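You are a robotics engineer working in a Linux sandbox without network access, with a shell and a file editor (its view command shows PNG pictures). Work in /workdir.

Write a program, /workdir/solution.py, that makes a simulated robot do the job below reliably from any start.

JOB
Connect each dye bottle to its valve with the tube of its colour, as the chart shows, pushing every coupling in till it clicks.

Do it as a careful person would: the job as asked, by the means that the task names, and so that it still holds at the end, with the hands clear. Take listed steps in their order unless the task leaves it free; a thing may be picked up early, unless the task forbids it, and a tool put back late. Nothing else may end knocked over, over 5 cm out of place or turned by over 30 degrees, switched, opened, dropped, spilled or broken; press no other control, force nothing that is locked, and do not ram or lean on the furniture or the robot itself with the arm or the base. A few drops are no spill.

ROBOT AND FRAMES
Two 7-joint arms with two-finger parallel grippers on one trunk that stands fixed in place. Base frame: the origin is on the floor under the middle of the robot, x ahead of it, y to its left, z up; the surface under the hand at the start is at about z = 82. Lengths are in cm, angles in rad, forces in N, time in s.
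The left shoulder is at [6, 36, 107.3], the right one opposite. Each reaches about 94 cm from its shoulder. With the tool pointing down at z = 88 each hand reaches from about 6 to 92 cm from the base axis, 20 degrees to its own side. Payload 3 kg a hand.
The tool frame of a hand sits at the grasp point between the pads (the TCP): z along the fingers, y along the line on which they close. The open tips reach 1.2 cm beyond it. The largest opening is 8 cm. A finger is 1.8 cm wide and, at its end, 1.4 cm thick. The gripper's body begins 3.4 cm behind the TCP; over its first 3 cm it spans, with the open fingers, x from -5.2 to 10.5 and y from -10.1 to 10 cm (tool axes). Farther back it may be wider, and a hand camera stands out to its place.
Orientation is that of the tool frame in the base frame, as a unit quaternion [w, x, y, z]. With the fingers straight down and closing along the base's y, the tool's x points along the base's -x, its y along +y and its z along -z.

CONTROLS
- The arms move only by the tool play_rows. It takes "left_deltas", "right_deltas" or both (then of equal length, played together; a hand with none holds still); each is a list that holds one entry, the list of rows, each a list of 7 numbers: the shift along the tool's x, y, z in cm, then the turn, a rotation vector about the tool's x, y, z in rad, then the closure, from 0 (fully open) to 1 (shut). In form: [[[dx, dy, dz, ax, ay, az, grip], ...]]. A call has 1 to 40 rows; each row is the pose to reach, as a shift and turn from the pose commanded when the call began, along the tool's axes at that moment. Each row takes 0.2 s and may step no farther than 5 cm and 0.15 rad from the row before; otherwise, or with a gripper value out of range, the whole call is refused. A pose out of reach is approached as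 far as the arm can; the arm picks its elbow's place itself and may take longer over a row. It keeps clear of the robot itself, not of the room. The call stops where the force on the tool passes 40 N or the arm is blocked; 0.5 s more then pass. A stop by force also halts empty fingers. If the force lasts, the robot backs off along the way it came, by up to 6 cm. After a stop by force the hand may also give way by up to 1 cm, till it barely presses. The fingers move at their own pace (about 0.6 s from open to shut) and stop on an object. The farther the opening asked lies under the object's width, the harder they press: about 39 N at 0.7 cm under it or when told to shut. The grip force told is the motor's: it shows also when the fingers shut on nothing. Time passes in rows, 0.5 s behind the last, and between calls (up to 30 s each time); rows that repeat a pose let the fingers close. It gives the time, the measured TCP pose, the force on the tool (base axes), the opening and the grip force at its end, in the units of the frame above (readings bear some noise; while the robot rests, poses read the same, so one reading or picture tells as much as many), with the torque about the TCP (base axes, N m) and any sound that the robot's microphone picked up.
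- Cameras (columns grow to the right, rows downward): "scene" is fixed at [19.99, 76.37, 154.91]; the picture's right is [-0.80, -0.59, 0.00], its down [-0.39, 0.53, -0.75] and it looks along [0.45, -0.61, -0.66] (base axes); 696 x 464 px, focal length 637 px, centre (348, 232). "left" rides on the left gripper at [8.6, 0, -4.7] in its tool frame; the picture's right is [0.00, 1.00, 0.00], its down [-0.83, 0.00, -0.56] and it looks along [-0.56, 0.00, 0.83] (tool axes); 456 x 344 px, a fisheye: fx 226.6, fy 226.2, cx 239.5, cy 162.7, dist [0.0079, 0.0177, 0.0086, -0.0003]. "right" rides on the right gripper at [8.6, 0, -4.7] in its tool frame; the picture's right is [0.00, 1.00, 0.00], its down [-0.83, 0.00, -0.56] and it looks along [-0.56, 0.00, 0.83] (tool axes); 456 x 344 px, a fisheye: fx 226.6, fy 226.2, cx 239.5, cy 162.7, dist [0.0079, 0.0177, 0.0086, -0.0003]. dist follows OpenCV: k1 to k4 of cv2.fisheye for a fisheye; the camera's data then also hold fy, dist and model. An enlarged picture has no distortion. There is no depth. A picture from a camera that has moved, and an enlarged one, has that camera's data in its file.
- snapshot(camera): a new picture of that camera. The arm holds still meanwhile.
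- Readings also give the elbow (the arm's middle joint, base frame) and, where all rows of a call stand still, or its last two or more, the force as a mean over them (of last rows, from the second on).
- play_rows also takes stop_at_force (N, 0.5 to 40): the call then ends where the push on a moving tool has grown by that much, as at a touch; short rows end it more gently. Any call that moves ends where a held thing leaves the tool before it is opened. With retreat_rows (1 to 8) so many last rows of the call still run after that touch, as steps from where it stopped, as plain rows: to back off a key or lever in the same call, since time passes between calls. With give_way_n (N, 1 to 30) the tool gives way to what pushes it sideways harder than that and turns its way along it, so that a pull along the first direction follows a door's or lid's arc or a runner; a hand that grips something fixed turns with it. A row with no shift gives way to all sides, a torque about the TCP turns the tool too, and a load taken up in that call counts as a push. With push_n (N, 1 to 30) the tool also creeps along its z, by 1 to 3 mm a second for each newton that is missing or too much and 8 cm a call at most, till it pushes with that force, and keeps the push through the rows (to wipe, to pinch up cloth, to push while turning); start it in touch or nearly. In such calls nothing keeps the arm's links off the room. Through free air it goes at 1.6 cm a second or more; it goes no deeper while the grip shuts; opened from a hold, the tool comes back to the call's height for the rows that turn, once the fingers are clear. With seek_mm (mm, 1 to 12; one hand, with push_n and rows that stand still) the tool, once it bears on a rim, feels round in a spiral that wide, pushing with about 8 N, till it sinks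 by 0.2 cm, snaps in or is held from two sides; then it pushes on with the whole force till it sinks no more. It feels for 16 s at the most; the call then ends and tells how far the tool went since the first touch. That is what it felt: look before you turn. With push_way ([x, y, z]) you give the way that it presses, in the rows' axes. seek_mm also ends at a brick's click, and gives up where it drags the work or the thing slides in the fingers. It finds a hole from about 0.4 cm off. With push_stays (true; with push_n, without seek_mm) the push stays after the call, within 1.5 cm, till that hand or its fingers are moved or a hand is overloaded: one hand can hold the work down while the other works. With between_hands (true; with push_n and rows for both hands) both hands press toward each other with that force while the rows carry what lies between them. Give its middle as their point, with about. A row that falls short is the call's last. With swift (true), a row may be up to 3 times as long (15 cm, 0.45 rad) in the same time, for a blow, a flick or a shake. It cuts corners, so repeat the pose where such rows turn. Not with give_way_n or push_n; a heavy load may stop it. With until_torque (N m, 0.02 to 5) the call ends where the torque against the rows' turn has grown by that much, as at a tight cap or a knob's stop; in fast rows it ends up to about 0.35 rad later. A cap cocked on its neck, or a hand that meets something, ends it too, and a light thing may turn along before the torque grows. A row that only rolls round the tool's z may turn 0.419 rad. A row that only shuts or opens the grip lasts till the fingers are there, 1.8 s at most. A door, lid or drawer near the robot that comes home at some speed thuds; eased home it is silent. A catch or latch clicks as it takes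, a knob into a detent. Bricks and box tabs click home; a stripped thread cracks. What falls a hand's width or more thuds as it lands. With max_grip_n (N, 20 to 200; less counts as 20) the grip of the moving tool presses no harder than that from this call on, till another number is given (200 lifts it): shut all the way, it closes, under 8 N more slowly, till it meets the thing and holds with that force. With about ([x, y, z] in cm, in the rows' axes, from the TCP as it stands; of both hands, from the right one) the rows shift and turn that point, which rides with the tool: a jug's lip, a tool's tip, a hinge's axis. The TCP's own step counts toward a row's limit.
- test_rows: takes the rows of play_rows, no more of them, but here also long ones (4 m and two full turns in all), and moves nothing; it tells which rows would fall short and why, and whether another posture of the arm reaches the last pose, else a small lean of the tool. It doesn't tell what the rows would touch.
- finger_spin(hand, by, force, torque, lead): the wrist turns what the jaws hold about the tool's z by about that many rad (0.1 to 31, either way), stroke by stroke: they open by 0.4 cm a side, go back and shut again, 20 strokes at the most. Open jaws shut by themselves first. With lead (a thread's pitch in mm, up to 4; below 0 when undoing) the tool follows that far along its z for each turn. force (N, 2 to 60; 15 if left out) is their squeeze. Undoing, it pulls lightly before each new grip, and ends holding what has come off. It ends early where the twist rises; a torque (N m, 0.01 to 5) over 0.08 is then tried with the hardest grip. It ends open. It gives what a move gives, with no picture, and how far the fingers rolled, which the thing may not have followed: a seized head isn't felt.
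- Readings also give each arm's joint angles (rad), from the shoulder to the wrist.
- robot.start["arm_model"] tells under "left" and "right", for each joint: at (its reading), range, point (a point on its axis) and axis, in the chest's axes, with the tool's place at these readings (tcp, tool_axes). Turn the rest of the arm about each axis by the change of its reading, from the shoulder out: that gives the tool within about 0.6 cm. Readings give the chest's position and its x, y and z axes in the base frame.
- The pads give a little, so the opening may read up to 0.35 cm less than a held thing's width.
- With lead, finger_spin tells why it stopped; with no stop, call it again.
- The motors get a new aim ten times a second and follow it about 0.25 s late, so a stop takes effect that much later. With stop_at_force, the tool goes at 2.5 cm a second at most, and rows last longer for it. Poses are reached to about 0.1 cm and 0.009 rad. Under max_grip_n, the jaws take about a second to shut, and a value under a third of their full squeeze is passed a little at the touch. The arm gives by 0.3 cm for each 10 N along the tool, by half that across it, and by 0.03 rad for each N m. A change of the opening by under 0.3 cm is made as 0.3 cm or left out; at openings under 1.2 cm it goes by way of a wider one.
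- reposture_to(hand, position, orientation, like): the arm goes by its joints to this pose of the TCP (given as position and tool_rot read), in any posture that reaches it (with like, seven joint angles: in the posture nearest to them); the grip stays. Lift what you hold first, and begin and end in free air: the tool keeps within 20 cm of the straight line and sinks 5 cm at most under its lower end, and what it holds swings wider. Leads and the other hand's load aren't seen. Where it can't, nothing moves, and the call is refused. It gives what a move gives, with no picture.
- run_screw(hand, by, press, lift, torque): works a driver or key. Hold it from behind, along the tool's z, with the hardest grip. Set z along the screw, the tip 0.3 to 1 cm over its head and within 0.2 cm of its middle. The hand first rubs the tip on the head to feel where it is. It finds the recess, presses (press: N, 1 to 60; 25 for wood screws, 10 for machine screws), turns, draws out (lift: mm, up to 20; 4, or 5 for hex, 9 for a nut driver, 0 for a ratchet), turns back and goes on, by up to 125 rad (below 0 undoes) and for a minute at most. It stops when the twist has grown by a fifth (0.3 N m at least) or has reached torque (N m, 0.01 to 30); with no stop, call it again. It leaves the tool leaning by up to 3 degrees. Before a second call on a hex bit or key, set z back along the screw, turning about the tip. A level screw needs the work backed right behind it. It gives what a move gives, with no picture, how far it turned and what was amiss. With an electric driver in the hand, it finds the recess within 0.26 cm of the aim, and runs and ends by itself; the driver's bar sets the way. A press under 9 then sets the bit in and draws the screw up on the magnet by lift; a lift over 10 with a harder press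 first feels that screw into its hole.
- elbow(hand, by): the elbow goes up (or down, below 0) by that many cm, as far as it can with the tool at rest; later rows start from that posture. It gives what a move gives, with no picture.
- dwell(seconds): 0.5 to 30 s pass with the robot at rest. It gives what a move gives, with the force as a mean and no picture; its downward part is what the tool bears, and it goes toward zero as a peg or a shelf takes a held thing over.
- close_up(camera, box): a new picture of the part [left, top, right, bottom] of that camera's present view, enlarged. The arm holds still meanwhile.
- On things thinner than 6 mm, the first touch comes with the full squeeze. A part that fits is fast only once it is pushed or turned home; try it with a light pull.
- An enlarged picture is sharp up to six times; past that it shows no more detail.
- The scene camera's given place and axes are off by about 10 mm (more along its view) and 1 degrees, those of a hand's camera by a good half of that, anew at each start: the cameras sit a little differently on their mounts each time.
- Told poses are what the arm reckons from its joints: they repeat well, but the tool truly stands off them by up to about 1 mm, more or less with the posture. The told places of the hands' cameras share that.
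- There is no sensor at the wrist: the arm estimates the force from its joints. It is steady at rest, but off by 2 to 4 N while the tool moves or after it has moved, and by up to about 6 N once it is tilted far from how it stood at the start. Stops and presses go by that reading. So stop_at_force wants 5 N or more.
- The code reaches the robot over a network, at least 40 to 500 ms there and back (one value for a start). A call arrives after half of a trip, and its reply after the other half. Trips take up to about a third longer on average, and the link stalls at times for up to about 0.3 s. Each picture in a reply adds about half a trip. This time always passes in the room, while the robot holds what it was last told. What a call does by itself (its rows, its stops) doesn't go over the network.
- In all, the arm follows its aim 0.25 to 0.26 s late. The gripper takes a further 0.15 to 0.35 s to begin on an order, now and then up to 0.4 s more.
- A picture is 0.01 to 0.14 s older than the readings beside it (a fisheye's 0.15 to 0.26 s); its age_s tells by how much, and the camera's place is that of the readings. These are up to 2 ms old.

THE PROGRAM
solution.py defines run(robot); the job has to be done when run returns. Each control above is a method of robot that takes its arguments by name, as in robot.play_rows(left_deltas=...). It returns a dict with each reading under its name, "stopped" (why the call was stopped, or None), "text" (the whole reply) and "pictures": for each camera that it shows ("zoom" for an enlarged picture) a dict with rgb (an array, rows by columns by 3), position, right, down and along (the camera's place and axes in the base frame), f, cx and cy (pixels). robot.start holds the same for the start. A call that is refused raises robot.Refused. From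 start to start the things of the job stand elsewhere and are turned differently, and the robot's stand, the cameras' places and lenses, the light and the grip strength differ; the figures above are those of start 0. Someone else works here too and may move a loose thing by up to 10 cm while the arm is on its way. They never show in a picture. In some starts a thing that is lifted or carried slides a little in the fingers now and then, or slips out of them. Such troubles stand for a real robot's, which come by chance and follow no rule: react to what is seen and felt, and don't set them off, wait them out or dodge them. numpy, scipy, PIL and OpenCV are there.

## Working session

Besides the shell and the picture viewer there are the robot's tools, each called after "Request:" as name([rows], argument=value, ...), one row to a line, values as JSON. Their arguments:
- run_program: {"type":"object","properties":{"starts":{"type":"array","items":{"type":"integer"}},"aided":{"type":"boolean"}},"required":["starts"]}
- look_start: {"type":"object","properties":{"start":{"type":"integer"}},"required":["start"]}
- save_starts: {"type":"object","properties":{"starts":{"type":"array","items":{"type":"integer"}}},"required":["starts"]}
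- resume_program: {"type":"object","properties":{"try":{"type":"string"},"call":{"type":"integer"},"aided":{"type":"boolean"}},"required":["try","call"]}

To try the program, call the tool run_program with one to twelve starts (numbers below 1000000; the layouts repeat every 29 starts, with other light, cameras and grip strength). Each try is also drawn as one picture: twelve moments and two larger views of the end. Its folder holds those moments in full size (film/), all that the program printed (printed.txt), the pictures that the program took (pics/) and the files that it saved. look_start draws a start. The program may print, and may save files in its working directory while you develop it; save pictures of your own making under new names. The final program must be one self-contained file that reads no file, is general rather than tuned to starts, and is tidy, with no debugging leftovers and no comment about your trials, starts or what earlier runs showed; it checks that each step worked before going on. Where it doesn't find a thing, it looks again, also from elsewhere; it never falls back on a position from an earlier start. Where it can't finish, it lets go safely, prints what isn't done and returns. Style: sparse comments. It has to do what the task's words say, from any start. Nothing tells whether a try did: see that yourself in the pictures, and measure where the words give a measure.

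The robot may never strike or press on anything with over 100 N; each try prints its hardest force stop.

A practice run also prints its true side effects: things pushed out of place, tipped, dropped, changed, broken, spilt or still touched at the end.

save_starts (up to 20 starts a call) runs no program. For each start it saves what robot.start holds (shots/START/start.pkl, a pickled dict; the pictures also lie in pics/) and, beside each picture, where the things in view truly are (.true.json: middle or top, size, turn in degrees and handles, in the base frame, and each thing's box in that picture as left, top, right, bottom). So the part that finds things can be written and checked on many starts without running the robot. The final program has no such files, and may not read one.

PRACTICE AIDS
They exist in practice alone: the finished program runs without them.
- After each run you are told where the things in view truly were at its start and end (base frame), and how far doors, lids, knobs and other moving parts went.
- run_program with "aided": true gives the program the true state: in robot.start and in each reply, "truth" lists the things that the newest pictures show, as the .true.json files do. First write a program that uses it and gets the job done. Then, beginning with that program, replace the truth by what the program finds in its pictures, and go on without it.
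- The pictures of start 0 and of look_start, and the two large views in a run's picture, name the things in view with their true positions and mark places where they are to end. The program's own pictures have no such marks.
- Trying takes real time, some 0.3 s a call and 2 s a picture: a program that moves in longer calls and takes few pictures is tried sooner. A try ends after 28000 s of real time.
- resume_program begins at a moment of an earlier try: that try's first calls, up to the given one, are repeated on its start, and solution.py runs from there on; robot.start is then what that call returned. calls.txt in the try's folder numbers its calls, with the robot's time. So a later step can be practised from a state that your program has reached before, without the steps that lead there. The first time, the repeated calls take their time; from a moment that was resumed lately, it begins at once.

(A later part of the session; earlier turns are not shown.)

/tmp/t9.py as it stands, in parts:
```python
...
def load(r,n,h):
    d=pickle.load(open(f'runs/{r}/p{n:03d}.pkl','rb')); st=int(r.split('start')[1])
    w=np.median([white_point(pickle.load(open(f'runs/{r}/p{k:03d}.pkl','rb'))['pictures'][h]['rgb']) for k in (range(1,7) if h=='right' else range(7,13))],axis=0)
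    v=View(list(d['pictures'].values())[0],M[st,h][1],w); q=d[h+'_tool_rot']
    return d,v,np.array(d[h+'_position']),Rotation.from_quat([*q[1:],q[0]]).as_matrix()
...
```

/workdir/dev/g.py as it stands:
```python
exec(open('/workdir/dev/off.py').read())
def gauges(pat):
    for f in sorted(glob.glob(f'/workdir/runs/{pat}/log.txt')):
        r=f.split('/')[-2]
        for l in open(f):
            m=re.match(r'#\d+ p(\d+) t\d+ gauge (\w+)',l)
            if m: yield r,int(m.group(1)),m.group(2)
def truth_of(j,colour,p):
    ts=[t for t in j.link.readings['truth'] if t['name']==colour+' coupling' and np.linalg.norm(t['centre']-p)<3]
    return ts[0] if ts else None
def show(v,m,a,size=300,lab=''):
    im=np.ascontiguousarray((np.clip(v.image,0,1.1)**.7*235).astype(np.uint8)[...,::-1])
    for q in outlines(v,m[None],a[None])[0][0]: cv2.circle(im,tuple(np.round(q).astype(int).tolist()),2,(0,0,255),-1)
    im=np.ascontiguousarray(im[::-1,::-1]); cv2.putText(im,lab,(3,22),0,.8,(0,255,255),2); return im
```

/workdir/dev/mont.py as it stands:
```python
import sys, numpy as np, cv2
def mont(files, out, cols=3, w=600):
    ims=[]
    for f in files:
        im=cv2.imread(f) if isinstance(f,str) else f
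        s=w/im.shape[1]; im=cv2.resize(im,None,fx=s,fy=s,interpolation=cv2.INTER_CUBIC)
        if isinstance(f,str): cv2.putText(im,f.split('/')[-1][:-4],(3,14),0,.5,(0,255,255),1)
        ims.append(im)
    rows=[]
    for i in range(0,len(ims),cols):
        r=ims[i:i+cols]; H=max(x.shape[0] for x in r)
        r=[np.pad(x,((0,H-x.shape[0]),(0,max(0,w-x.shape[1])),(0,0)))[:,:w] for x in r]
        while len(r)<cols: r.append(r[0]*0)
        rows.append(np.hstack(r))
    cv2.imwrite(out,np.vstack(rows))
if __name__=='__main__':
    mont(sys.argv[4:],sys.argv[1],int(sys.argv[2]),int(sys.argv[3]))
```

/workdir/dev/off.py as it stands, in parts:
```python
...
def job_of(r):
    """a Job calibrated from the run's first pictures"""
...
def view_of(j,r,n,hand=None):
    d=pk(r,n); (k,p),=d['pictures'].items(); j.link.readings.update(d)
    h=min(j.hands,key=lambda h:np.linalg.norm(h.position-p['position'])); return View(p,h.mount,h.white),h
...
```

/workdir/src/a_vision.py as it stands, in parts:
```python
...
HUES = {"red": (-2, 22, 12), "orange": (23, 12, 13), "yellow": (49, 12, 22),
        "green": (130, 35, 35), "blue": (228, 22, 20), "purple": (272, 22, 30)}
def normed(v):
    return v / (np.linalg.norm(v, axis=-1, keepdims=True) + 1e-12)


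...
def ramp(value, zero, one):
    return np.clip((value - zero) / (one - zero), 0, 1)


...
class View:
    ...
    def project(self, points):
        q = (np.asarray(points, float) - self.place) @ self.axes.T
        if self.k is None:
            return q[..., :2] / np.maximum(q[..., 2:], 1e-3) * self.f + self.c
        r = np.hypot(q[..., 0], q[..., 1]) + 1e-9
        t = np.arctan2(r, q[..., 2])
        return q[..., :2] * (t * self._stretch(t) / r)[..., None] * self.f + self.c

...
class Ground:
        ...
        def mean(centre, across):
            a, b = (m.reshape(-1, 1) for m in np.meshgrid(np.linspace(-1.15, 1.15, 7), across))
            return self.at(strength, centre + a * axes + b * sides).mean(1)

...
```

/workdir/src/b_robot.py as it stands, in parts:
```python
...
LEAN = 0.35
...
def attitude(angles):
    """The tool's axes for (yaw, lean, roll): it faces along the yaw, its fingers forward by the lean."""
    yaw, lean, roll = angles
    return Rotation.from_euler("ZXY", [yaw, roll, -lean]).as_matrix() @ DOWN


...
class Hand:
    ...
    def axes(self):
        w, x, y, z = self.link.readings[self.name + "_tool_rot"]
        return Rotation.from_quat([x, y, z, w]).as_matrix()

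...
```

View /workdir/pics/m.png

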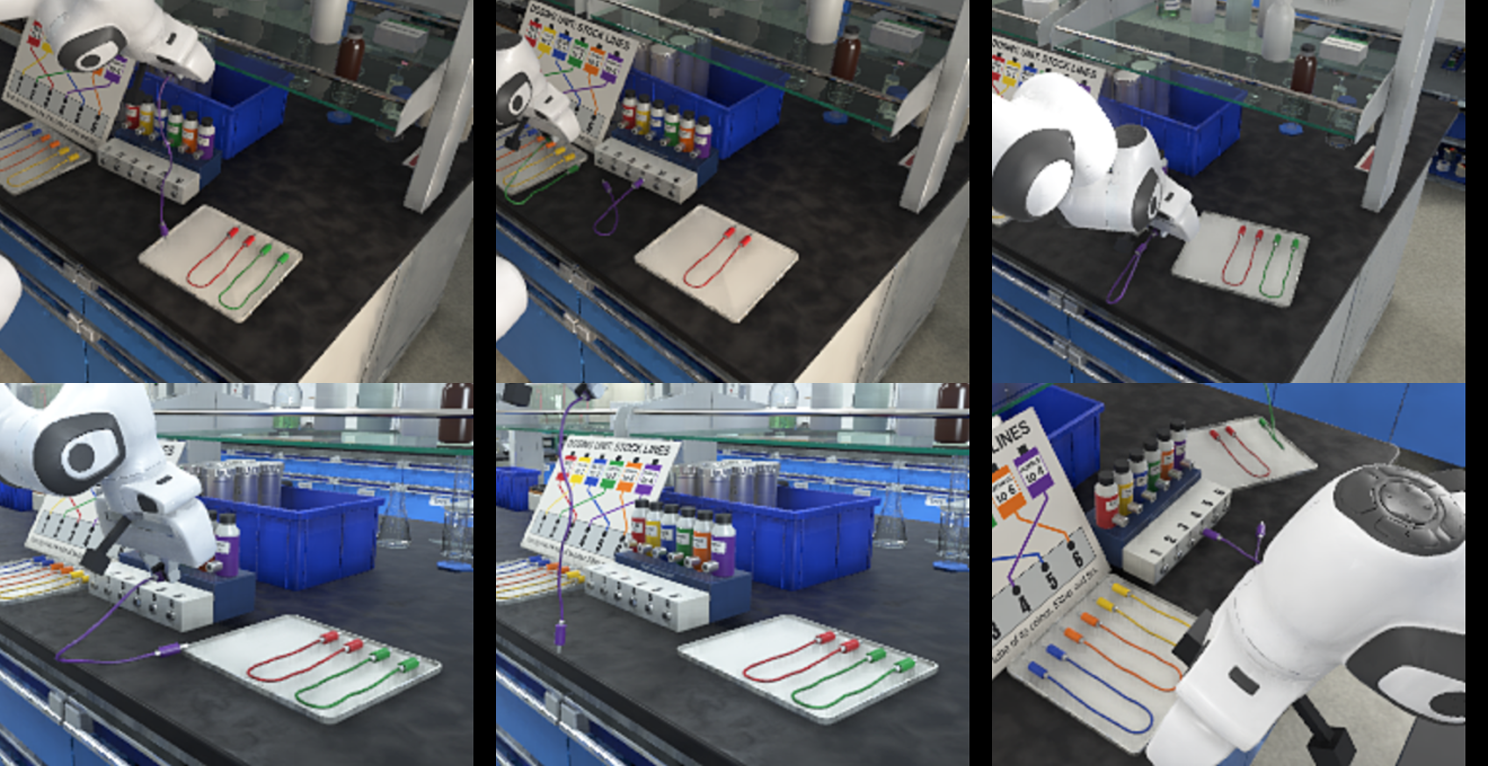

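```bash
mkdir -p /workdir/dev && cd /workdir && cat > dev/rod.py <<'E'
"""my own rough model of the tubes, in the unit's frame (cm, bench z=0)"""
import mujoco, numpy as np, cv2, sys
from scipy.spatial.transform import Rotation as R
sys.path.insert(0,'/workdir/dev')
from mont import mont
COL={'red':(0,0,220),'orange':(0,128,255),'yellow':(0,220,220),'green':(0,160,0),'blue':(220,60,0),'purple':(180,0,140)}
SOCK=[np.array([0,(2.5-i)*4.2,2.6]) for i in range(6)]+[np.array([8.3,(2.5-i)*4.2,8.8]) for i in range(6)]
HOME={'yellow':(4,20,0),'orange':(4,28,0),'blue':(4,36,0),'purple':(10,-23,-5),'red':(9.5,-31,-5),'green':(9,-39,-5)}
def q(r): x,y,z,w=r.as_quat(); return np.array([w,x,y,z])
def s(v): return ' '.join(f'{x:.6g}' for x in np.ravel(v))
def box(lo,hi,extra=''):
    lo,hi=np.array(lo)/100,np.array(hi)/100
    return f'<geom type="box" pos="{s((lo+hi)/2)}" size="{s((hi-lo)/2)}" {extra}/>'
def tray(x,y,yaw):
    g=box((-20,-12.5,0),(5,12.5,.5))+box((-20,-12.5,0),(5,-12,1.5))+box((-20,12,0),(5,12.5,1.5))+box((-20,-12.5,0),(-19.5,12.5,1.5))+box((4.5,-12.5,0),(5,12.5,1.5))
    return f'<body pos="{x/100} {y/100} 0" euler="0 0 {yaw}">{g}</body>'
class Sim:
    def __init__(self,colours,EI=5e-5,mc=.006,w=.015,mu=.8,N=20,home=HOME,dt=.002,damp=.04):
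        self.colours=colours; self.N=N; L=.36; l=L/N; b=''; eq=''
        for c in colours:
            x,y,yaw=home[c]; r=R.from_euler('z',yaw,degrees=True); p=np.array([x,y,1.21])/100+r.apply([0,.02,0])
            cg=lambda sg,off:f'<geom type="cylinder" size=".0071" fromto="{s([off+sg*.0099,0,0,off-sg*.0165,0,0])}" mass="{mc*.8}"/><geom type="capsule" size=".003" fromto="{s([off+sg*.0205,0,0,off-sg*.0205,0,0])}" mass="{mc*.2}"/>'
            b+=f'<body name="{c}0" pos="{s(p)}" quat="{s(q(r))}"><freejoint/>{cg(1,0)}'
            turn=np.zeros(N+1); k=np.arange(N+1)*l-L/2; u=np.pi*.02/2
            turn=np.clip(np.minimum(k+l/2,u)-np.maximum(k-l/2,-u),0,None)/.02
            for i in range(N+1):
                st=EI/l*(2 if i in(0,N) else 1)
                J=f'<joint type="ball" stiffness="{st}" damping="{st*damp}" armature="2e-7"/>'
                pos=[-.0235 if i==0 else -l,0,0]
                if i<N: b+=f'<body name="{c}s{i}" pos="{s(pos)}" euler="0 0 {np.degrees(turn[i])}">{J}<geom type="capsule" size=".0025" fromto="0 0 0 {-l} 0 0" mass="{w*l}"/>'
                else: b+=f'<body pos="{s(pos)}">{J}<body name="{c}1" pos="-.0235 0 0" euler="0 0 180">{cg(1,0)}</body>'
            b+='</body>'*(N+2)
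            for e in(0,1):
                b+=f'<body name="m{c}{e}" mocap="true"/>'
                eq+=f'<weld name="w{c}{e}" body1="m{c}{e}" body2="{c}{e}" relpose="0 0 0 1 0 0 0" active="false" solref=".004 1" torquescale=".05"/>'
        H='contype="2" conaffinity="0"'
        hand=box((-.9,.75,-3.4),(.9,2.15,1.2),H)+box((-.9,-2.15,-3.4),(.9,-.75,1.2),H)+box((-2.2,-10,-10),(2.2,10,-3.4),H)+box((7.4,-2.1,-8.5),(11.1,2.1,-5),H)+box((-5.3,-2.5,-8.3),(0,2.5,-4.5),H)
        unit=box((.6,-13,0),(8,13,5.3))+box((8,-13,0),(17.5,13,6.8))+box((10.3,-12.5,0),(14.3,12.5,14))
        xml=f'''<mujoco><option timestep="{dt}" integrator="implicitfast" cone="elliptic" impratio="3" jacobian="sparse"/><default><geom friction="{mu} .001 .0001" solref=".006 1" conaffinity="3"/></default>
<worldbody>{box((-19,-70,-5),(40,70,0))}{unit}{tray(*home['orange'])}{tray(*home['red'])}<body name="hand" mocap="true" pos="0 0 1">{hand}</body>{b}</worldbody><equality>{eq}</equality></mujoco>'''
        self.m=mujoco.MjModel.from_xml_string(xml); self.d=mujoco.MjData(self.m); self.held=None; self.frames=[]; self.wait(.3)
    def wait(self,t): mujoco.mj_step(self.m,self.d,int(t/self.m.opt.timestep))
    def pose(self,c,e):
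        b=self.d.body(f'{c}{e}'); return b.xpos*100,R.from_matrix(b.xmat.reshape(3,3))
    def say(self,c,e):
        p,r=self.pose(c,e); a=r.apply([1,0,0]); return f'({p[0]:.0f},{p[1]:.0f},{p[2]:.1f},y{np.degrees(np.arctan2(a[1],a[0])):.0f},p{np.degrees(np.arcsin(a[2])):.0f})'
    def take(self,c,e):
        """e=0: the left coupling of the U, 1: the right one"""
        self.p,r=self.pose(c,e); self.p=self.p.copy(); a=r.apply([1,0,0]); self.a=np.array([np.arctan2(a[1],a[0]),np.arcsin(a[2]),0.])
        self.roll=self.rot(self.a).inv()*r; self.held=(c,e); self.set(self.p,self.a); self.d.eq_active[self.m.equality(f'w{c}{e}').id]=1
    def rot(self,a): return R.from_euler('ZYX',[a[0],-a[1],a[2]])
    def set(self,p,a):
        c,e=self.held; i=self.m.body(f'm{c}{e}').mocapid[0]; r=self.rot(a); self.d.mocap_pos[i]=p/100; self.d.mocap_quat[i]=q(r*self.roll)
        h=self.m.body('hand').mocapid[0]; self.d.mocap_pos[h]=(p+r.apply([-.9,0,.75]))/100
        self.d.mocap_quat[h]=q(r*R.from_euler('y',-.35)*R.from_matrix(np.diag([-1.,1,-1])))
    def go(self,p,yaw=0,pitch=0,roll=0,v=12):
        p=np.array(p,float); a=np.array([yaw,pitch,roll],float); T=max(np.linalg.norm(p-self.p)/v,abs(a-self.a).sum()/.7,.2); n=int(T/.01)
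        for k in np.arange(1,n+1)/n:
            self.set(self.p+k*(p-self.p),self.a+k*(a-self.a)); self.wait(.01)
        self.p,self.a=p,a; self.wait(.5)
    def up(self,dz,**k): self.go(self.p+[0,0,dz],*self.a,**k)
    def away(self): self.d.mocap_pos[self.m.body('hand').mocapid[0]]=[0,0,1]; self.held=None; self.wait(.7)
    def release(self):
        c,e=self.held; self.d.eq_active[self.m.equality(f'w{c}{e}').id]=0; self.away()
    def plug(self,k,track=True):
        y=SOCK[k][1]
        if track:
            self.go([self.p[0],self.p[1],max(self.p[2],11.3)],*self.a); self.go([-5.6,y,11.8]); self.go([-3.8,y,10.6],pitch=-.3)
        self.go(SOCK[k]-[4,0,0],v=7); self.go(SOCK[k]-[.95,0,0],v=4); self.away()
    def line(self,c): return np.array([self.d.body(f'{c}s{i}').xpos for i in range(self.N)]+[self.pose(c,1)[0]/100-self.pose(c,1)[1].apply([.0235,0,0])])*100
    def draw(self,label='',S=5):
        im=np.full((45*S+18*S,84*S,3),70,np.uint8); T=lambda p:(int((42-p[1])*S),int((20-p[0])*S)); V=lambda p:(int((42-p[0]*1)*S),int((62-p[2])*S))
        cv2.rectangle(im,T((17.5,13)),T((0,-13)),(200,200,200),-1); cv2.line(im,T((-19,42)),T((-19,-42)),(255,255,255)); cv2.line(im,T((-19,15.5)),T((9,15.5)),(150,150,150))
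        cv2.rectangle(im,V((0,0,0)),V((8,0,5.3)),(200,200,200),-1); cv2.line(im,V((40,0,0)),V((-19,0,0)),(255,255,255))
        segs=[]
        for c in self.colours:
            P=self.line(c); segs+=[((a[2]+b[2])/2,a,b,c,2) for a,b in zip(P,P[1:])]
            for e in(0,1):
                p,r=self.pose(c,e); a=r.apply([1,0,0]); segs+=[(p[2],p-1.5*a,p+.6*a,c,int(1.3*S)),(p[2],p-2.3*a,p+2.3*a,c,2)]
        for z,a,b,c,t in sorted(segs,key=lambda k:k[0]):
            for F in(T,V): cv2.line(im,F(a),F(b),COL[c],t+(t==2 and F is T and z>2.5),cv2.LINE_AA)
        cv2.putText(im,label,(3,14),0,.45,(255,255,255),1); self.frames.append(im); return im
E
cat > /tmp/r1.py <<'E'
exec(open('/workdir/dev/rod.py').read())
import time
def hoist(S,over):
    S.up(14); S.go([min(S.p[0],-1),S.p[1],36.5],pitch=.35); S.go([over[0]+.9,over[1],36.5],pitch=.35,v=10); S.wait(1); c,e=S.held; t=S.say(c,1-e)
    S.go([over[0]+.9,over[1],11.2],v=9); return t,S.say(c,1-e)
ims=[]
for par in [dict(),dict(EI=2.5e-5),dict(mu=.4),dict(EI=1e-4,mc=.012)]:
    t=time.time()
    S=Sim(['purple','green','yellow'],**par)
    S.take('purple',1); a=hoist(S,(-6,-22.5)); S.plug(3); print(par,'purple',a,S.say('purple',0))
    S.take('green',0); a=hoist(S,(-6,14.5)); S.plug(9); print('green',a,S.say('green',1)); S.draw(str(par))
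    S.take('green',1); S.up(10); S.plug(1); S.draw(); ims+=S.frames; print(time.time()-t)
mont(ims,'/workdir/pics/m.png',4,420)
E
python /tmp/r1.py
```

```text
{} purple ('(11,-20,1.8,y12,p-29)', '(10,-21,1.2,y6,p0)') (11,-20,1.2,y-8,p0)
green ('(-3,-4,1.7,y-84,p-44)', '(-5,-3,0.8,y-87,p2)') (-5,-3,0.8,y-82,p3)
42.44116973876953
{'EI': 2.5e-05} purple ('(11,-20,1.5,y7,p-20)', '(10,-21,1.2,y6,p0)') (10,-20,1.2,y-5,p0)
green ('(-3,-3,1.5,y-84,p-35)', '(-5,-3,0.9,y-89,p7)') (-4,-3,0.9,y-123,p7)
40.31490612030029
{'mu': 0.4} purple ('(9,-20,1.7,y7,p-27)', '(9,-22,1.2,y3,p0)') (9,-20,1.2,y-8,p0)
green ('(-4,-2,1.8,y-86,p-34)', '(-5,-2,0.7,y-82,p0)') (-4,-3,0.7,y-126,p0)
46.852595806121826
{'EI': 0.0001, 'mc': 0.012} purple ('(11,-20,1.9,y14,p-33)', '(10,-21,1.2,y6,p0)') (10,-20,1.2,y-5,p0)
green ('(-3,-4,1.8,y-81,p-48)', '(-5,-3,0.8,y-88,p2)') (-2,-3,1.0,y-98,p-20)
32.18992590904236WARNING: Nan, Inf or huge value in QACC at DOF 3. The simulation is unstable. Time = 38.4000.

WARNING: Nan, Inf or huge value in QACC at DOF 99. The simulation is unstable. Time = 38.5440.
```

```bash
cd /workdir && sed -i 's/L=.36;/L=.352;/' dev/rod.py && cat > /tmp/r2.py <<'E'
exec(open('/workdir/dev/rod.py').read())
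from multiprocessing import Pool
def hoist(S,over):
    S.up(14); S.go([min(S.p[0],-1),S.p[1],36.6],pitch=.35); S.go([over[0]+.9,over[1],36.6],pitch=.35,v=10); S.wait(1); c,e=S.held; t=S.say(c,1-e); S.draw()
    S.go([over[0]+.9,over[1],11.2],v=9); S.draw(); return t,S.say(c,1-e)
def f(par):
    S=Sim(['green'],**par)
    S.take('green',0); a=hoist(S,(-6,14.5)); S.plug(9); print(par,'green',a,S.say('green',1),flush=True); S.draw(str(par))
    S.take('green',1); S.up(10); S.plug(1); S.draw(); return S.frames[2:]
ims=sum(Pool(2).map(f,[dict(EI=1e-4),dict(EI=1.5e-4),dict(EI=1e-4,mc=.004,w=.015),dict(EI=1e-4,mc=.006,w=.008),dict(EI=1e-4,mc=.003,w=.025),dict(EI=2e-4,mc=.005,w=.025)]),[])
mont(ims,'/workdir/pics/m.png',4,420)
E
time python /tmp/r2.py
```

```text
{'EI': 0.00015} green ('(-4,4,2.0,y-84,p-55)', '(-3,5,0.7,y-73,p-2)') (-3,3,0.7,y114,p0)
{'EI': 0.0001} green ('(-4,2,1.8,y-84,p-48)', '(-5,3,0.7,y-84,p-0)') (-3,5,0.7,y49,p0)
{'EI': 0.0001, 'mc': 0.006, 'w': 0.008} green ('(-4,2,1.9,y-82,p-52)', '(-5,3,0.7,y-80,p-0)') (-5,7,0.7,y92,p0)
{'EI': 0.0001, 'mc': 0.004, 'w': 0.015} green ('(-4,3,1.9,y-83,p-52)', '(-6,4,0.7,y-85,p-1)') (-2,7,0.7,y56,p0)
{'EI': 0.0002, 'mc': 0.005, 'w': 0.025} green ('(-5,5,2.0,y-85,p-57)', '(-4,7,0.8,y-73,p-6)') (-8,-7,0.9,y-125,p-14)
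{'EI': 0.0001, 'mc': 0.003, 'w': 0.025} green ('(-4,3,1.8,y-83,p-49)', '(-5,4,0.7,y-87,p-1)') (-0,3,0.7,y-73,p0)
real	0m15.994s
user	0m30.620s
sys	0m0.173s
```

View /workdir/pics/m.png

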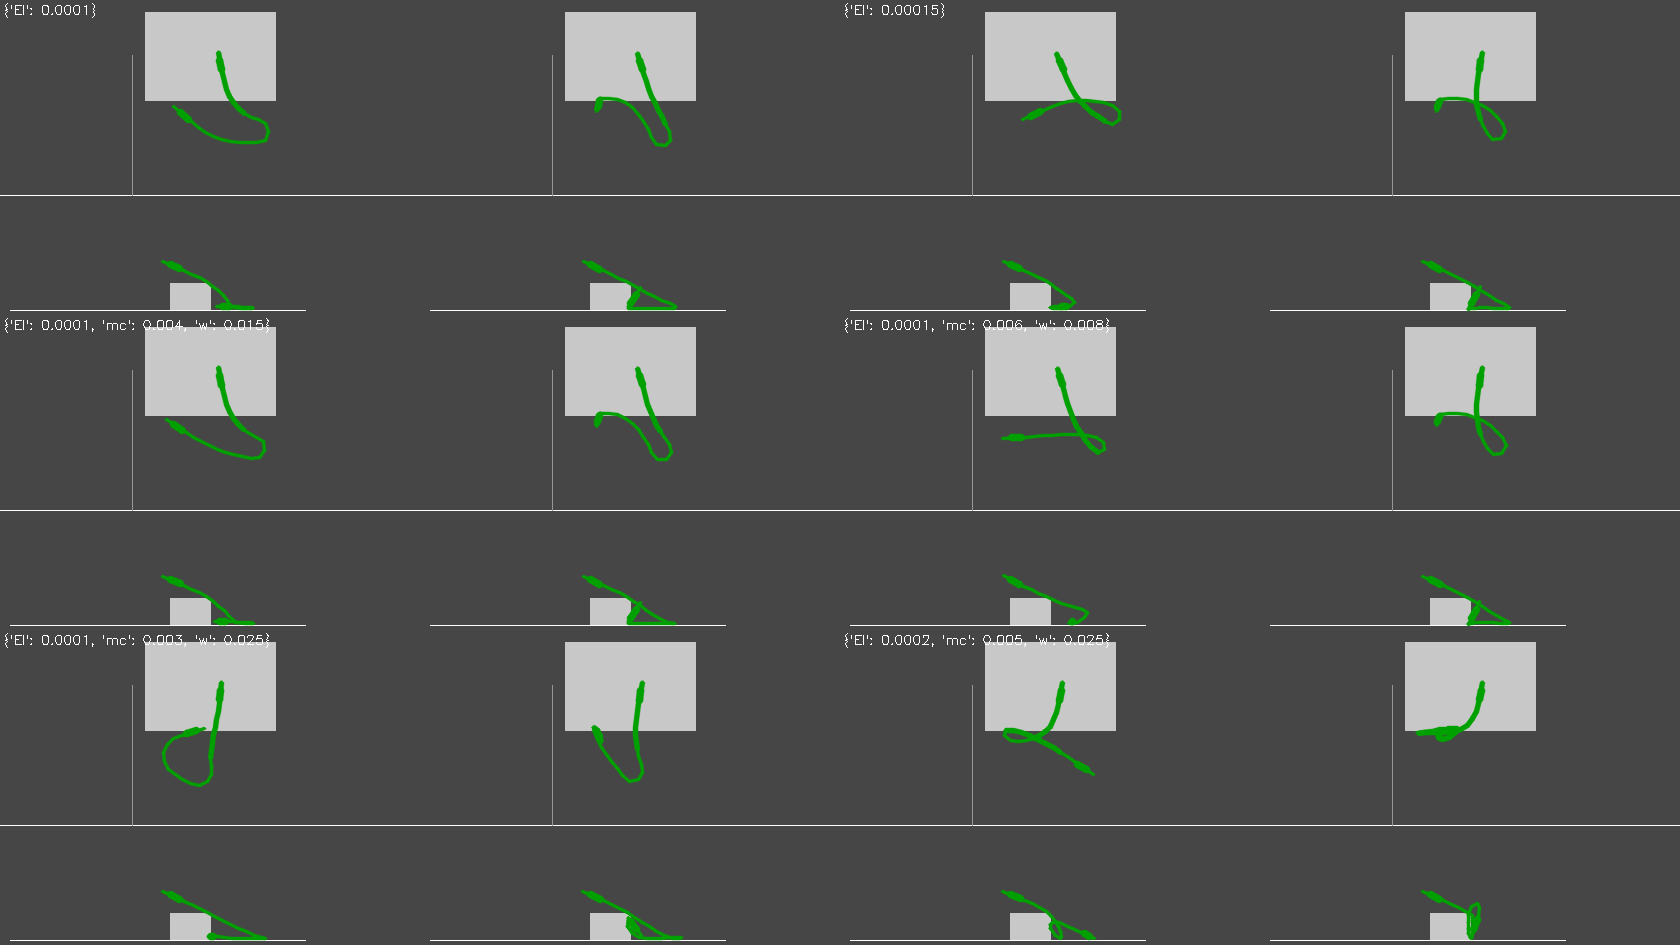

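```bash
cd /workdir && python - <<'E'
s=open('dev/rod.py').read()
s=s.replace('solref=".004 1" torquescale=".05"','solref=".004 1" solimp=".9999 .9999 .001" torquescale="1"')
s=s.replace('unit=box((.6,-13,0),(8,13,5.3))','unit=box((.6,-13,0),(8,13,2))+box((.6,-13,3.2),(8,13,5.3))+box((1.8,-13,0),(8,13,5.3))').replace('box((10.3,-12.5,0),(14.3,12.5,14))','box((10.3,-12.5,0),(14.3,12.5,14))')
open('dev/rod.py','w').write(s)
E
sed -i 's/\[dict(EI=1e-4),dict(EI=1.5e-4).*\]),\[\])/[dict(),dict(EI=1e-4),dict(EI=1.5e-4),dict(EI=1e-4,mc=.006,w=.008),dict(EI=1e-4,mc=.003,w=.025),dict(EI=1e-4,mc=.004,w=.015)]),[])/' /tmp/r2.py; time python /tmp/r2.py
```

```text
{'EI': 0.0001} green ('(-11,8,2.2,y-83,p-69)', '(-11,10,0.8,y-51,p-5)') (-13,11,0.7,y120,p0)
{} green ('(-9,5,1.9,y-84,p-53)', '(-9,6,0.7,y-73,p-0)') (-9,9,0.7,y73,p0)
{'EI': 0.00015} green ('(-11,12,2.3,y-76,p-82)', '(-14,13,0.7,y-23,p-0)') (-13,11,0.7,y124,p0)
{'EI': 0.0001, 'mc': 0.006, 'w': 0.008} green ('(-11,9,2.3,y-81,p-74)', '(-13,11,0.7,y-40,p-0)') (-12,9,0.7,y114,p-0)
{'EI': 0.0001, 'mc': 0.003, 'w': 0.025} green ('(-10,9,2.2,y-84,p-70)', '(-11,10,0.9,y-57,p-9)') (-14,11,0.8,y113,p2)
{'EI': 0.0001, 'mc': 0.004, 'w': 0.015} green ('(-11,10,2.3,y-80,p-76)', '(-12,12,0.7,y-40,p0)') (-14,12,0.7,y123,p0)
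real	0m10.534s
user	0m20.316s
sys	0m0.103s
```

View /workdir/pics/m.png

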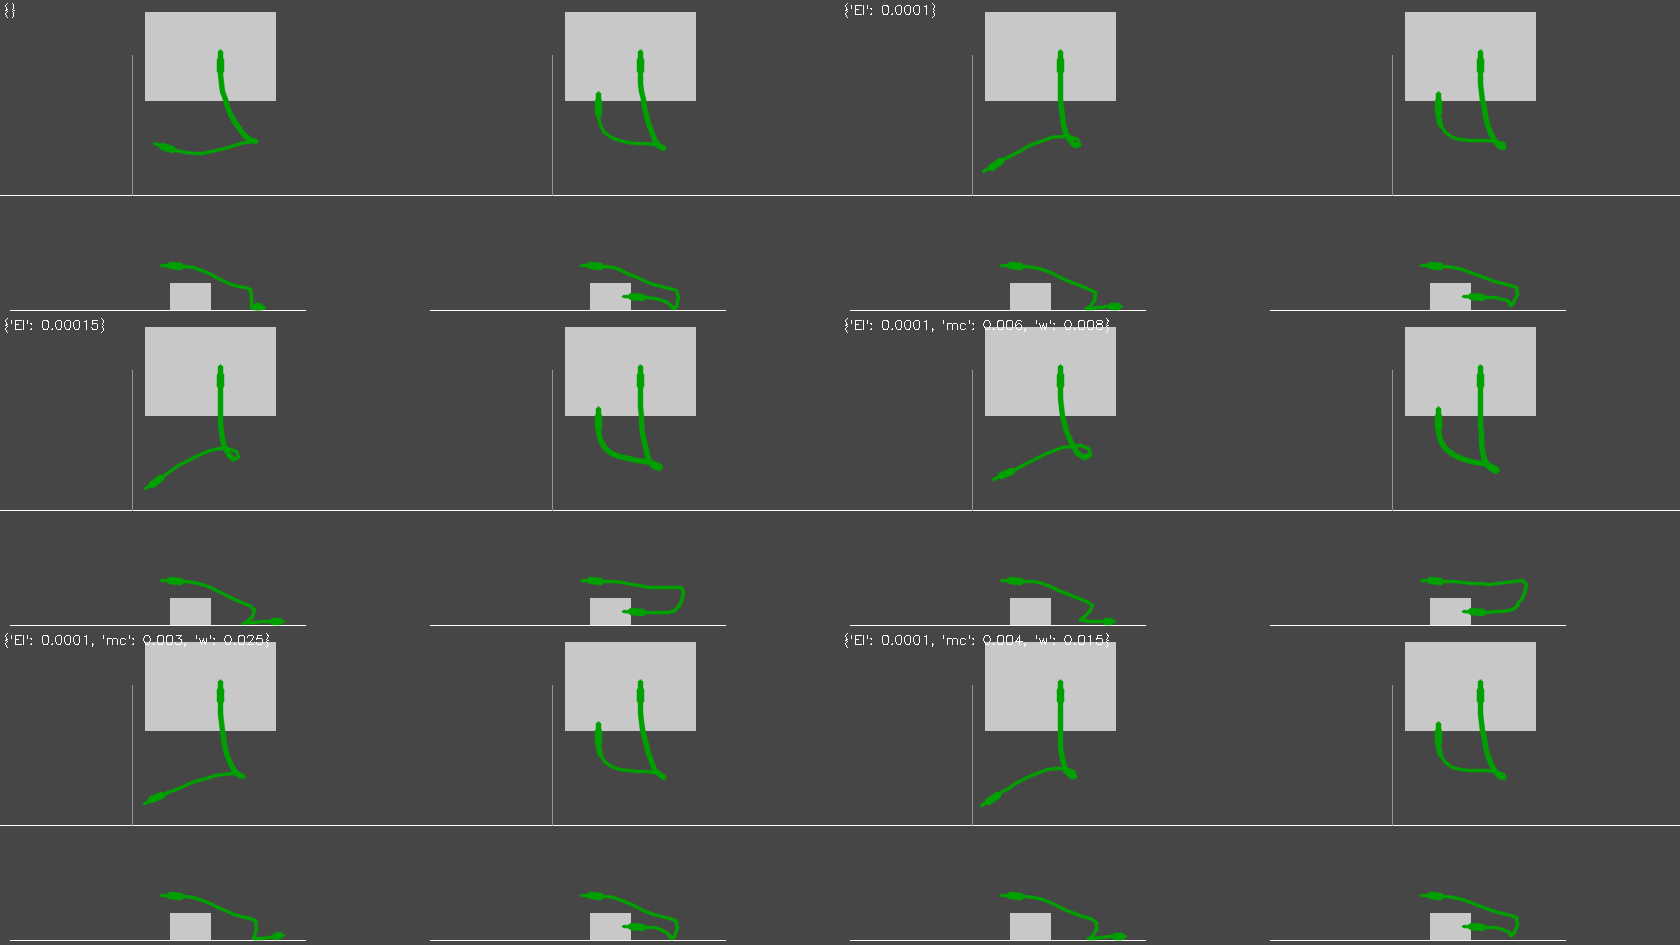

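```bash
cd /workdir && sed -i 's/N=20,home=HOME/N=20,L=.34,home=HOME/; s/L=.352; //' dev/rod.py && cat > /tmp/r2.py <<'E'
exec(open('/workdir/dev/rod.py').read())
from multiprocessing import Pool
def hoist(S,over):
    S.up(14); S.go([min(S.p[0],-1),S.p[1],36.6],pitch=.35); S.go([over[0]+.9,over[1],36.6],pitch=.35,v=10); S.wait(1); c,e=S.held; t=S.say(c,1-e)
    S.go([over[0]+.9,over[1],11.2],v=9); return t,S.say(c,1-e)
def f(par):
    S=Sim(['green'],**par)
    S.take('green',0); a=hoist(S,(-6,14.5)); S.plug(9); o=[a,S.say('green',1)]; S.draw(str(par)); F=S.frames
    S=Sim(['purple'],**par)
    S.take('purple',1); a=hoist(S,(-6,-22.5)); S.plug(3); o+=[a,S.say('purple',0)]; S.draw(); print(par,*o,flush=True)
    return F+S.frames
P=[dict(EI=e,mu=m,L=L) for e in(5e-5,8e-5) for m in (.15,.3,.6) for L in(.33,)]
ims=sum(Pool(2).map(f,P),[])
mont([i[:230] for i in ims],'/workdir/pics/m.png',4,420)
E
time python /tmp/r2.py; grep -E " (top|landed|ends) " runs/020_start0/log.txt | grep yel | cut -c1-250 | head -8
```

```text
{'EI': 5e-05, 'mu': 0.3, 'L': 0.33} ('(-10,12,2.3,y-83,p-80)', '(-11,12,0.7,y-26,p0)') (-10,11,0.7,y117,p0) ('(-5,-23,2.7,y-17,p-68)', '(-6,-24,1.3,y-46,p-6)') (-5,-23,1.2,y-61,p-2)
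{'EI': 5e-05, 'mu': 0.15, 'L': 0.33} ('(-10,13,2.3,y-79,p-86)', '(-4,7,0.7,y-33,p0)') (-3,7,0.7,y106,p0) ('(-6,-23,2.7,y-13,p-71)', '(-1,-23,1.2,y-13,p-0)') (-4,-20,1.4,y-60,p-9)
{'EI': 8e-05, 'mu': 0.15, 'L': 0.33} ('(-10,14,2.5,y-85,p-88)', '(-2,8,0.7,y-16,p0)') (-3,7,0.7,y105,p0) ('(-9,-22,2.8,y9,p-85)', '(0,-21,1.2,y-11,p-0)') (-6,-20,1.4,y-67,p-9)
{'EI': 5e-05, 'mu': 0.6, 'L': 0.33} ('(-10,12,2.3,y-78,p-81)', '(-11,14,0.7,y-17,p0)') (-11,13,0.7,y69,p0) ('(-4,-23,2.7,y-13,p-67)', '(-6,-24,1.3,y-29,p-7)') (-6,-24,1.3,y-60,p-3)
{'EI': 8e-05, 'mu': 0.6, 'L': 0.33} ('(-11,15,2.4,y129,p-90)', '(-13,14,0.7,y25,p-0)') (-13,13,0.7,y119,p0) ('(-8,-24,2.8,y-31,p-79)', '(-8,-24,1.4,y-43,p-9)') (-7,-23,1.3,y-63,p-6)
{'EI': 8e-05, 'mu': 0.3, 'L': 0.33} ('(-11,14,2.4,y-96,p-89)', '(-5,9,0.7,y-21,p0)') (-6,9,0.7,y108,p0) ('(-9,-24,2.8,y-40,p-83)', '(-11,-24,1.3,y-49,p18)') (-12,-20,0.7,y-90,p0)
#44 p16 t69 top [-5.95, -22.56, 34.48] [-6.01, -22.5, -0.9] blu(4,33,1.1,0) blu(4,37,1.1,0) gre(10,-45,1.1,-33) gre(12,-41,1.1,-33) ora(4,25,1.1,0) ora(4,29,1.1,0) red(14,-38,1.1,-32) red(16,-34,1.1,-32) yel(4,17,1.1,0) yel(4,21,1.1,0)
#45 p16 t72 landed [-5.98, -22.48, 9.48] blu(4,33,1.1,0) blu(4,37,1.1,0) gre(10,-45,1.1,-33) gre(12,-41,1.1,-33) ora(4,25,1.1,0) ora(4,29,1.1,0) red(14,-38,1.1,-32) red(16,-34,1.1,-32) yel(4,17,1.1,0) yel(4,21,1.1,0)
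#69 p21 t115 ends blu(4,33,1.2,0) blu(4,37,1.2,0) gre(10,-45,1.2,-33) gre(12,-41,1.2,-33) ora(4,25,1.2,0) ora(4,29,1.2,0) red(14,-38,1.2,-32) red(16,-34,1.2,-32) yel(4,17,1.2,0) yel(4,21,1.2,0)
#84 p24 t147 top [-6.05, 14.51, 34.5] [-5.96, 14.5, -0.9] blu(4,33,1.2,0) blu(4,37,1.2,0) gre(-5,15,36.6,1) gre(-9,14,2.4,18) ora(4,25,1.2,0) ora(4,29,1.2,0) red(14,-38,1.2,-32) red(16,-34,1.2,-32) yel(4,17,1.2,0) yel(4,21,1.2,0)
#85 p24 t151 landed [-5.92, 14.57, 9.48] blu(4,33,1.2,0) blu(4,37,1.2,0) gre(-2,12,0.7,6) gre(-5,15,11.2,1) ora(4,25,1.2,0) ora(4,29,1.2,0) red(14,-38,1.2,-32) red(16,-34,1.2,-32) yel(4,17,1.2,0) yel(4,21,1.2,0)
#100 p27 t180 ends blu(4,34,1.2,0) blu(4,38,1.2,0) gre(-3,10,0.7,77) ora(4,26,1.2,0) ora(4,30,1.2,0) red(14,-38,1.2,-32) red(16,-34,1.2,-32) yel(4,18,1.2,0) yel(4,22,1.2,0)
#126 p32 t229 ends blu(4,33,1.1,0) blu(4,37,1.1,0) ora(4,25,1.1,0) ora(4,29,1.1,0) red(14,-38,1.1,-32) red(16,-34,1.1,-32) yel(4,17,1.1,0) yel(4,21,1.1,0)
#162 p43 t289 top [-9.98, 16.02, 34.36] [-9.99, 16.0, -0.9] blu(4,33,1.1,0) blu(4,37,1.1,0) ora(4,29,1.1,0) ora(5,26,1.1,1) red(14,-38,1.1,-32) red(16,-34,1.1,-32) yel(-13,17,2.8,18) yel(-9,16,36.7,2)
real	0m14.694s
user	0m28.240s
sys	0m0.083s
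```

View /workdir/pics/m.png

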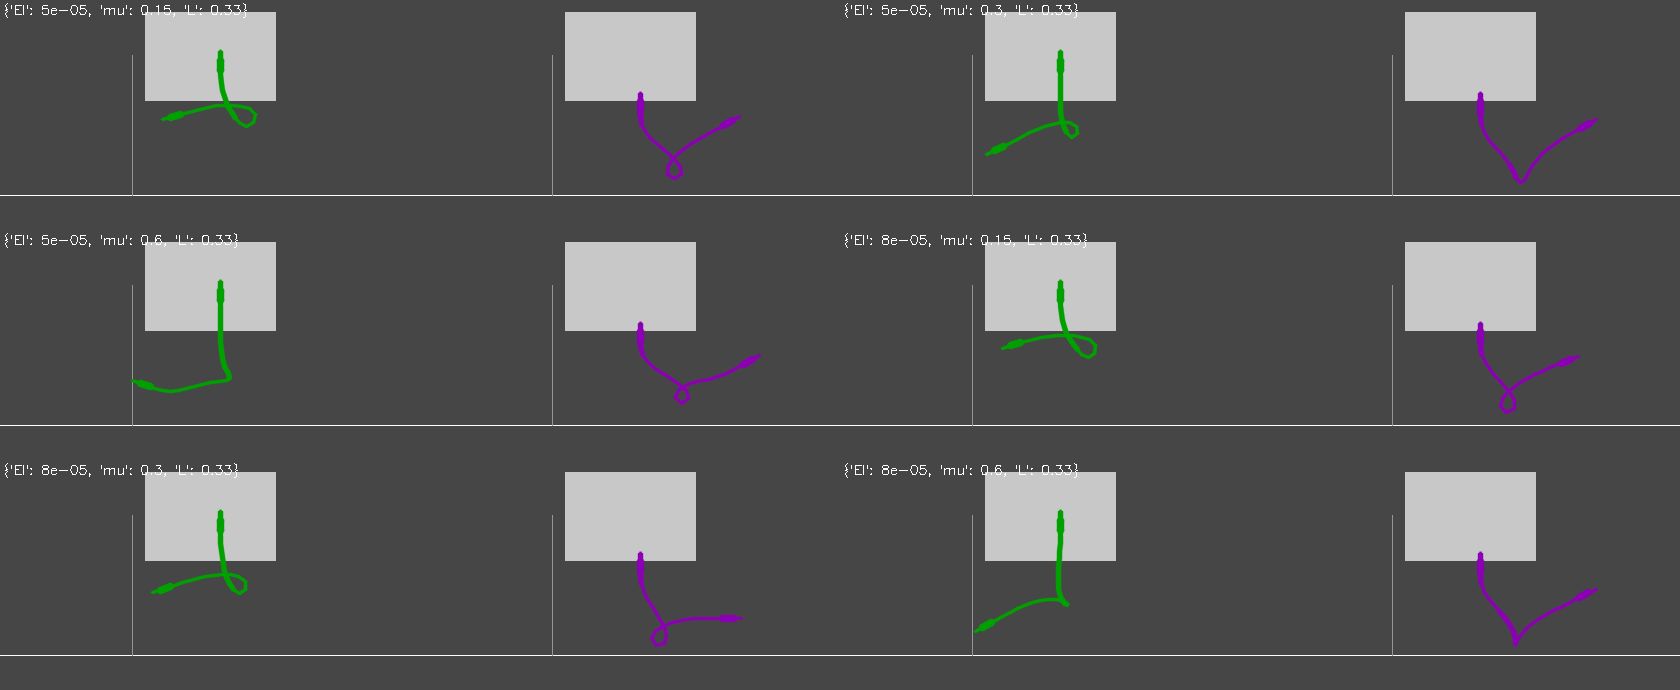

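```bash
cd /workdir && cat > /tmp/t13.py <<'E'
exec(open('/workdir/dev/g.py').read())
G=[g for g in gauges('020_*')]
print(len(G)); ims=[]; J={}; D=[]
for r,n,c in G:
    j=J.get(r) or J.setdefault(r,job_of(r)); v,h=view_of(j,r,n)
    frame=h.axes@attitude((0,LEAN,0)).T; t=truth_of(j,c,h.position)
    tp=None
    if t: tp=round(float(np.radians(-(90-t.get('tilt',90)))-np.arcsin(frame[2,0])),2)
    D.append((r,n,c,tp)); 
    im=np.ascontiguousarray((np.clip(v.image,0,1.1)**.7*235).astype(np.uint8)[::-1,::-1,::-1]); s=im.shape[0]
    im=np.ascontiguousarray(im[s//12:s*9//12,s//6:s*5//6]); cv2.putText(im,f'{r[9:]} p{n} {tp}',(3,22),0,.8,(0,255,255),2); ims.append(im)
print(D)
mont(ims[::2][:18],'/workdir/pics/m.png',6,280)
E
python /tmp/t13.py
```

```text
31
[('020_start0', 19, 'purple', None), ('020_start0', 21, 'purple', None), ('020_start0', 27, 'green', 0.08), ('020_start0', 32, 'green', -0.03), ('020_start0', 46, 'yellow', 0.02), ('020_start0', 59, 'yellow', -0.28), ('020_start0', 61, 'yellow', -0.25), ('020_start0', 63, 'yellow', -0.22), ('020_start0', 68, 'yellow', -0.26), ('020_start0', 70, 'yellow', -0.25), ('020_start13', 19, 'purple', None), ('020_start18', 19, 'purple', None), ('020_start18', 25, 'green', 0.07), ('020_start2', 20, 'purple', None), ('020_start2', 22, 'purple', None), ('020_start2', 31, 'purple', None), ('020_start2', 33, 'purple', None), ('020_start2', 35, 'purple', None), ('020_start2', 41, 'purple', None), ('020_start2', 47, 'purple', None), ('020_start2', 53, 'green', 0.18), ('020_start2', 55, 'green', 0.26), ('020_start2', 65, 'green', 0.09), ('020_start2', 67, 'green', 0.09), ('020_start2', 69, 'green', 0.08), ('020_start2', 76, 'green', 0.0), ('020_start2', 78, 'green', 0.03), ('020_start2', 80, 'green', 0.04), ('020_start24', 19, 'purple',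 None), ('020_start24', 25, 'green', 0.05), ('020_start24', 27, 'green', -0.03)]
```

View /workdir/pics/m.png

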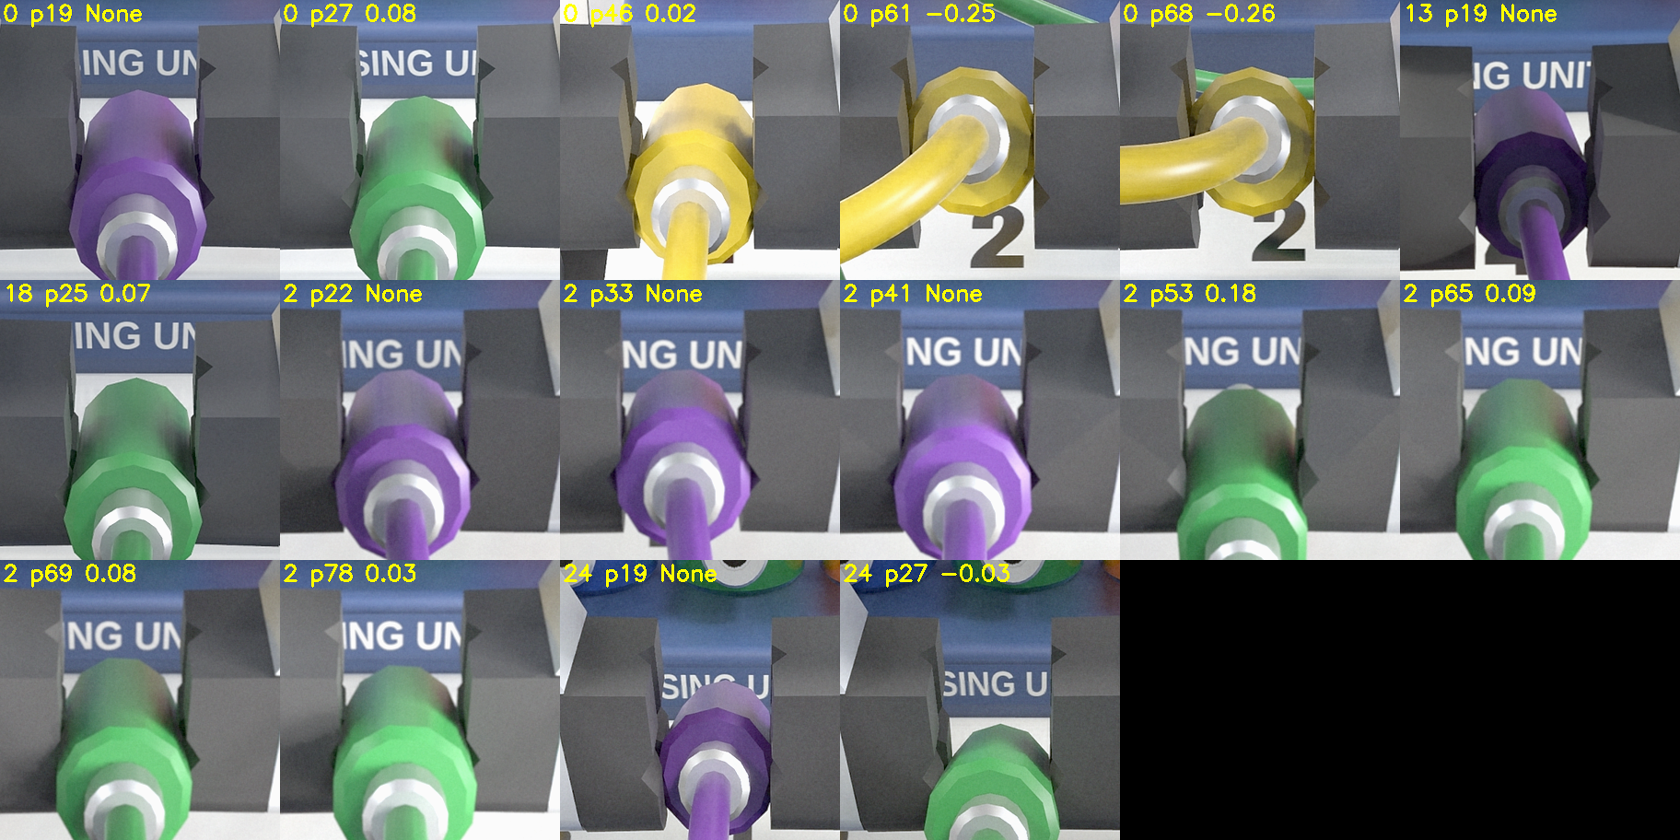

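```bash
cd /workdir && cat > /tmp/t14.py <<'E'
exec(open('/workdir/dev/g.py').read())
import os
if os.path.exists('/tmp/G.pkl'): G=pickle.load(open('/tmp/G.pkl','rb'))
else:
    G=[]; J={}
    for r,n,c in gauges('020_*'):
        j=J.get(r) or J.setdefault(r,job_of(r)); v,h=view_of(j,r,n)
        frame=h.axes@attitude((0,LEAN,0)).T; t=truth_of(j,c,h.position)
        tp=None if not t else float(np.radians(-(90-t.get('tilt',90)))-np.arcsin(frame[2,0]))
        G.append((r,n,c,tp,v,h.position,frame,t))
    pickle.dump(G,open('/tmp/G.pkl','wb'))
def hull(view, centres, axes, R, H):
    to_eye = view.place - centres
    along = (to_eye * axes).sum(-1, keepdims=True)
    aside = to_eye - along * axes
    near, across = normed(aside)[:, None], np.cross(axes, normed(aside))[:, None]
    edge = np.arccos(np.minimum(R / (np.linalg.norm(aside, axis=-1, keepdims=True) + 1e-9), 0.999))
    share = np.linspace(0, 1, 16)
    turns = {end: edge + share * (np.where(end * along > H, 2 * np.pi, 0) - 2 * edge) for end in (-1, 1)}
    rear, front = (view.project((centres + end * H * axes)[:, None] + R * (np.cos(turn)[..., None] * near + np.sin(turn)[..., None] * across)) for end, turn in turns.items())
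    front = front[:, ::-1]
    between = np.linspace(0, 1, 12)[1:-1, None]
    corners = np.concatenate([rear, rear[:, -1:] + between * (front[:, :1] - rear[:, -1:]), front, front[:, -1:] + between * (rear[:, :1] - front[:, -1:])], 1)
    sides = np.roll(corners, -1, 1) - corners
    points = corners + sides / 2
    normals = sides[..., ::-1] * [1, -1]
    outward = np.sign((normals * (points - points.mean(1, keepdims=True))).sum((1, 2), keepdims=True))
    return points, normals * outward
def circle(view,centres,axes,R,n=36):
    u=normed(np.cross(axes,Z))[:,None]; w=np.cross(axes[:,None],u); t=np.linspace(0,2*np.pi,n,endpoint=False)[None,:,None]
    p=view.project(centres[:,None]+R*(np.cos(t)*u+np.sin(t)*w)); return p,p-view.project(centres)[:,None]
if __name__=='__main__':
    ims=[]
    for r,n,c,tp,v,pos,frame,t in [G[i] for i in (2,4,5,10,20,28)]:
        hue,sat,val=cv2.split(cv2.cvtColor(cv2.GaussianBlur(v.image,(0,0),1.0),cv2.COLOR_RGB2HSV))
        mid,b,a=HUES[c]; off=(hue-mid+180)%360-180; share=ramp(off,-b-3,-b+3)*ramp(off,a+3,a-3)
        s=v.image.shape[0]
        for im in (v.image**.7*235,np.dstack([sat*share*255]*3)):
            ims.append(np.ascontiguousarray(np.clip(im,0,255).astype(np.uint8)[::-1,::-1,::-1][s//5:s*4//5,s//5:s*4//5]))
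    print(s); mont(ims,'/workdir/pics/m.png',4,330)
E
python /tmp/t14.py
```

```text
456
```

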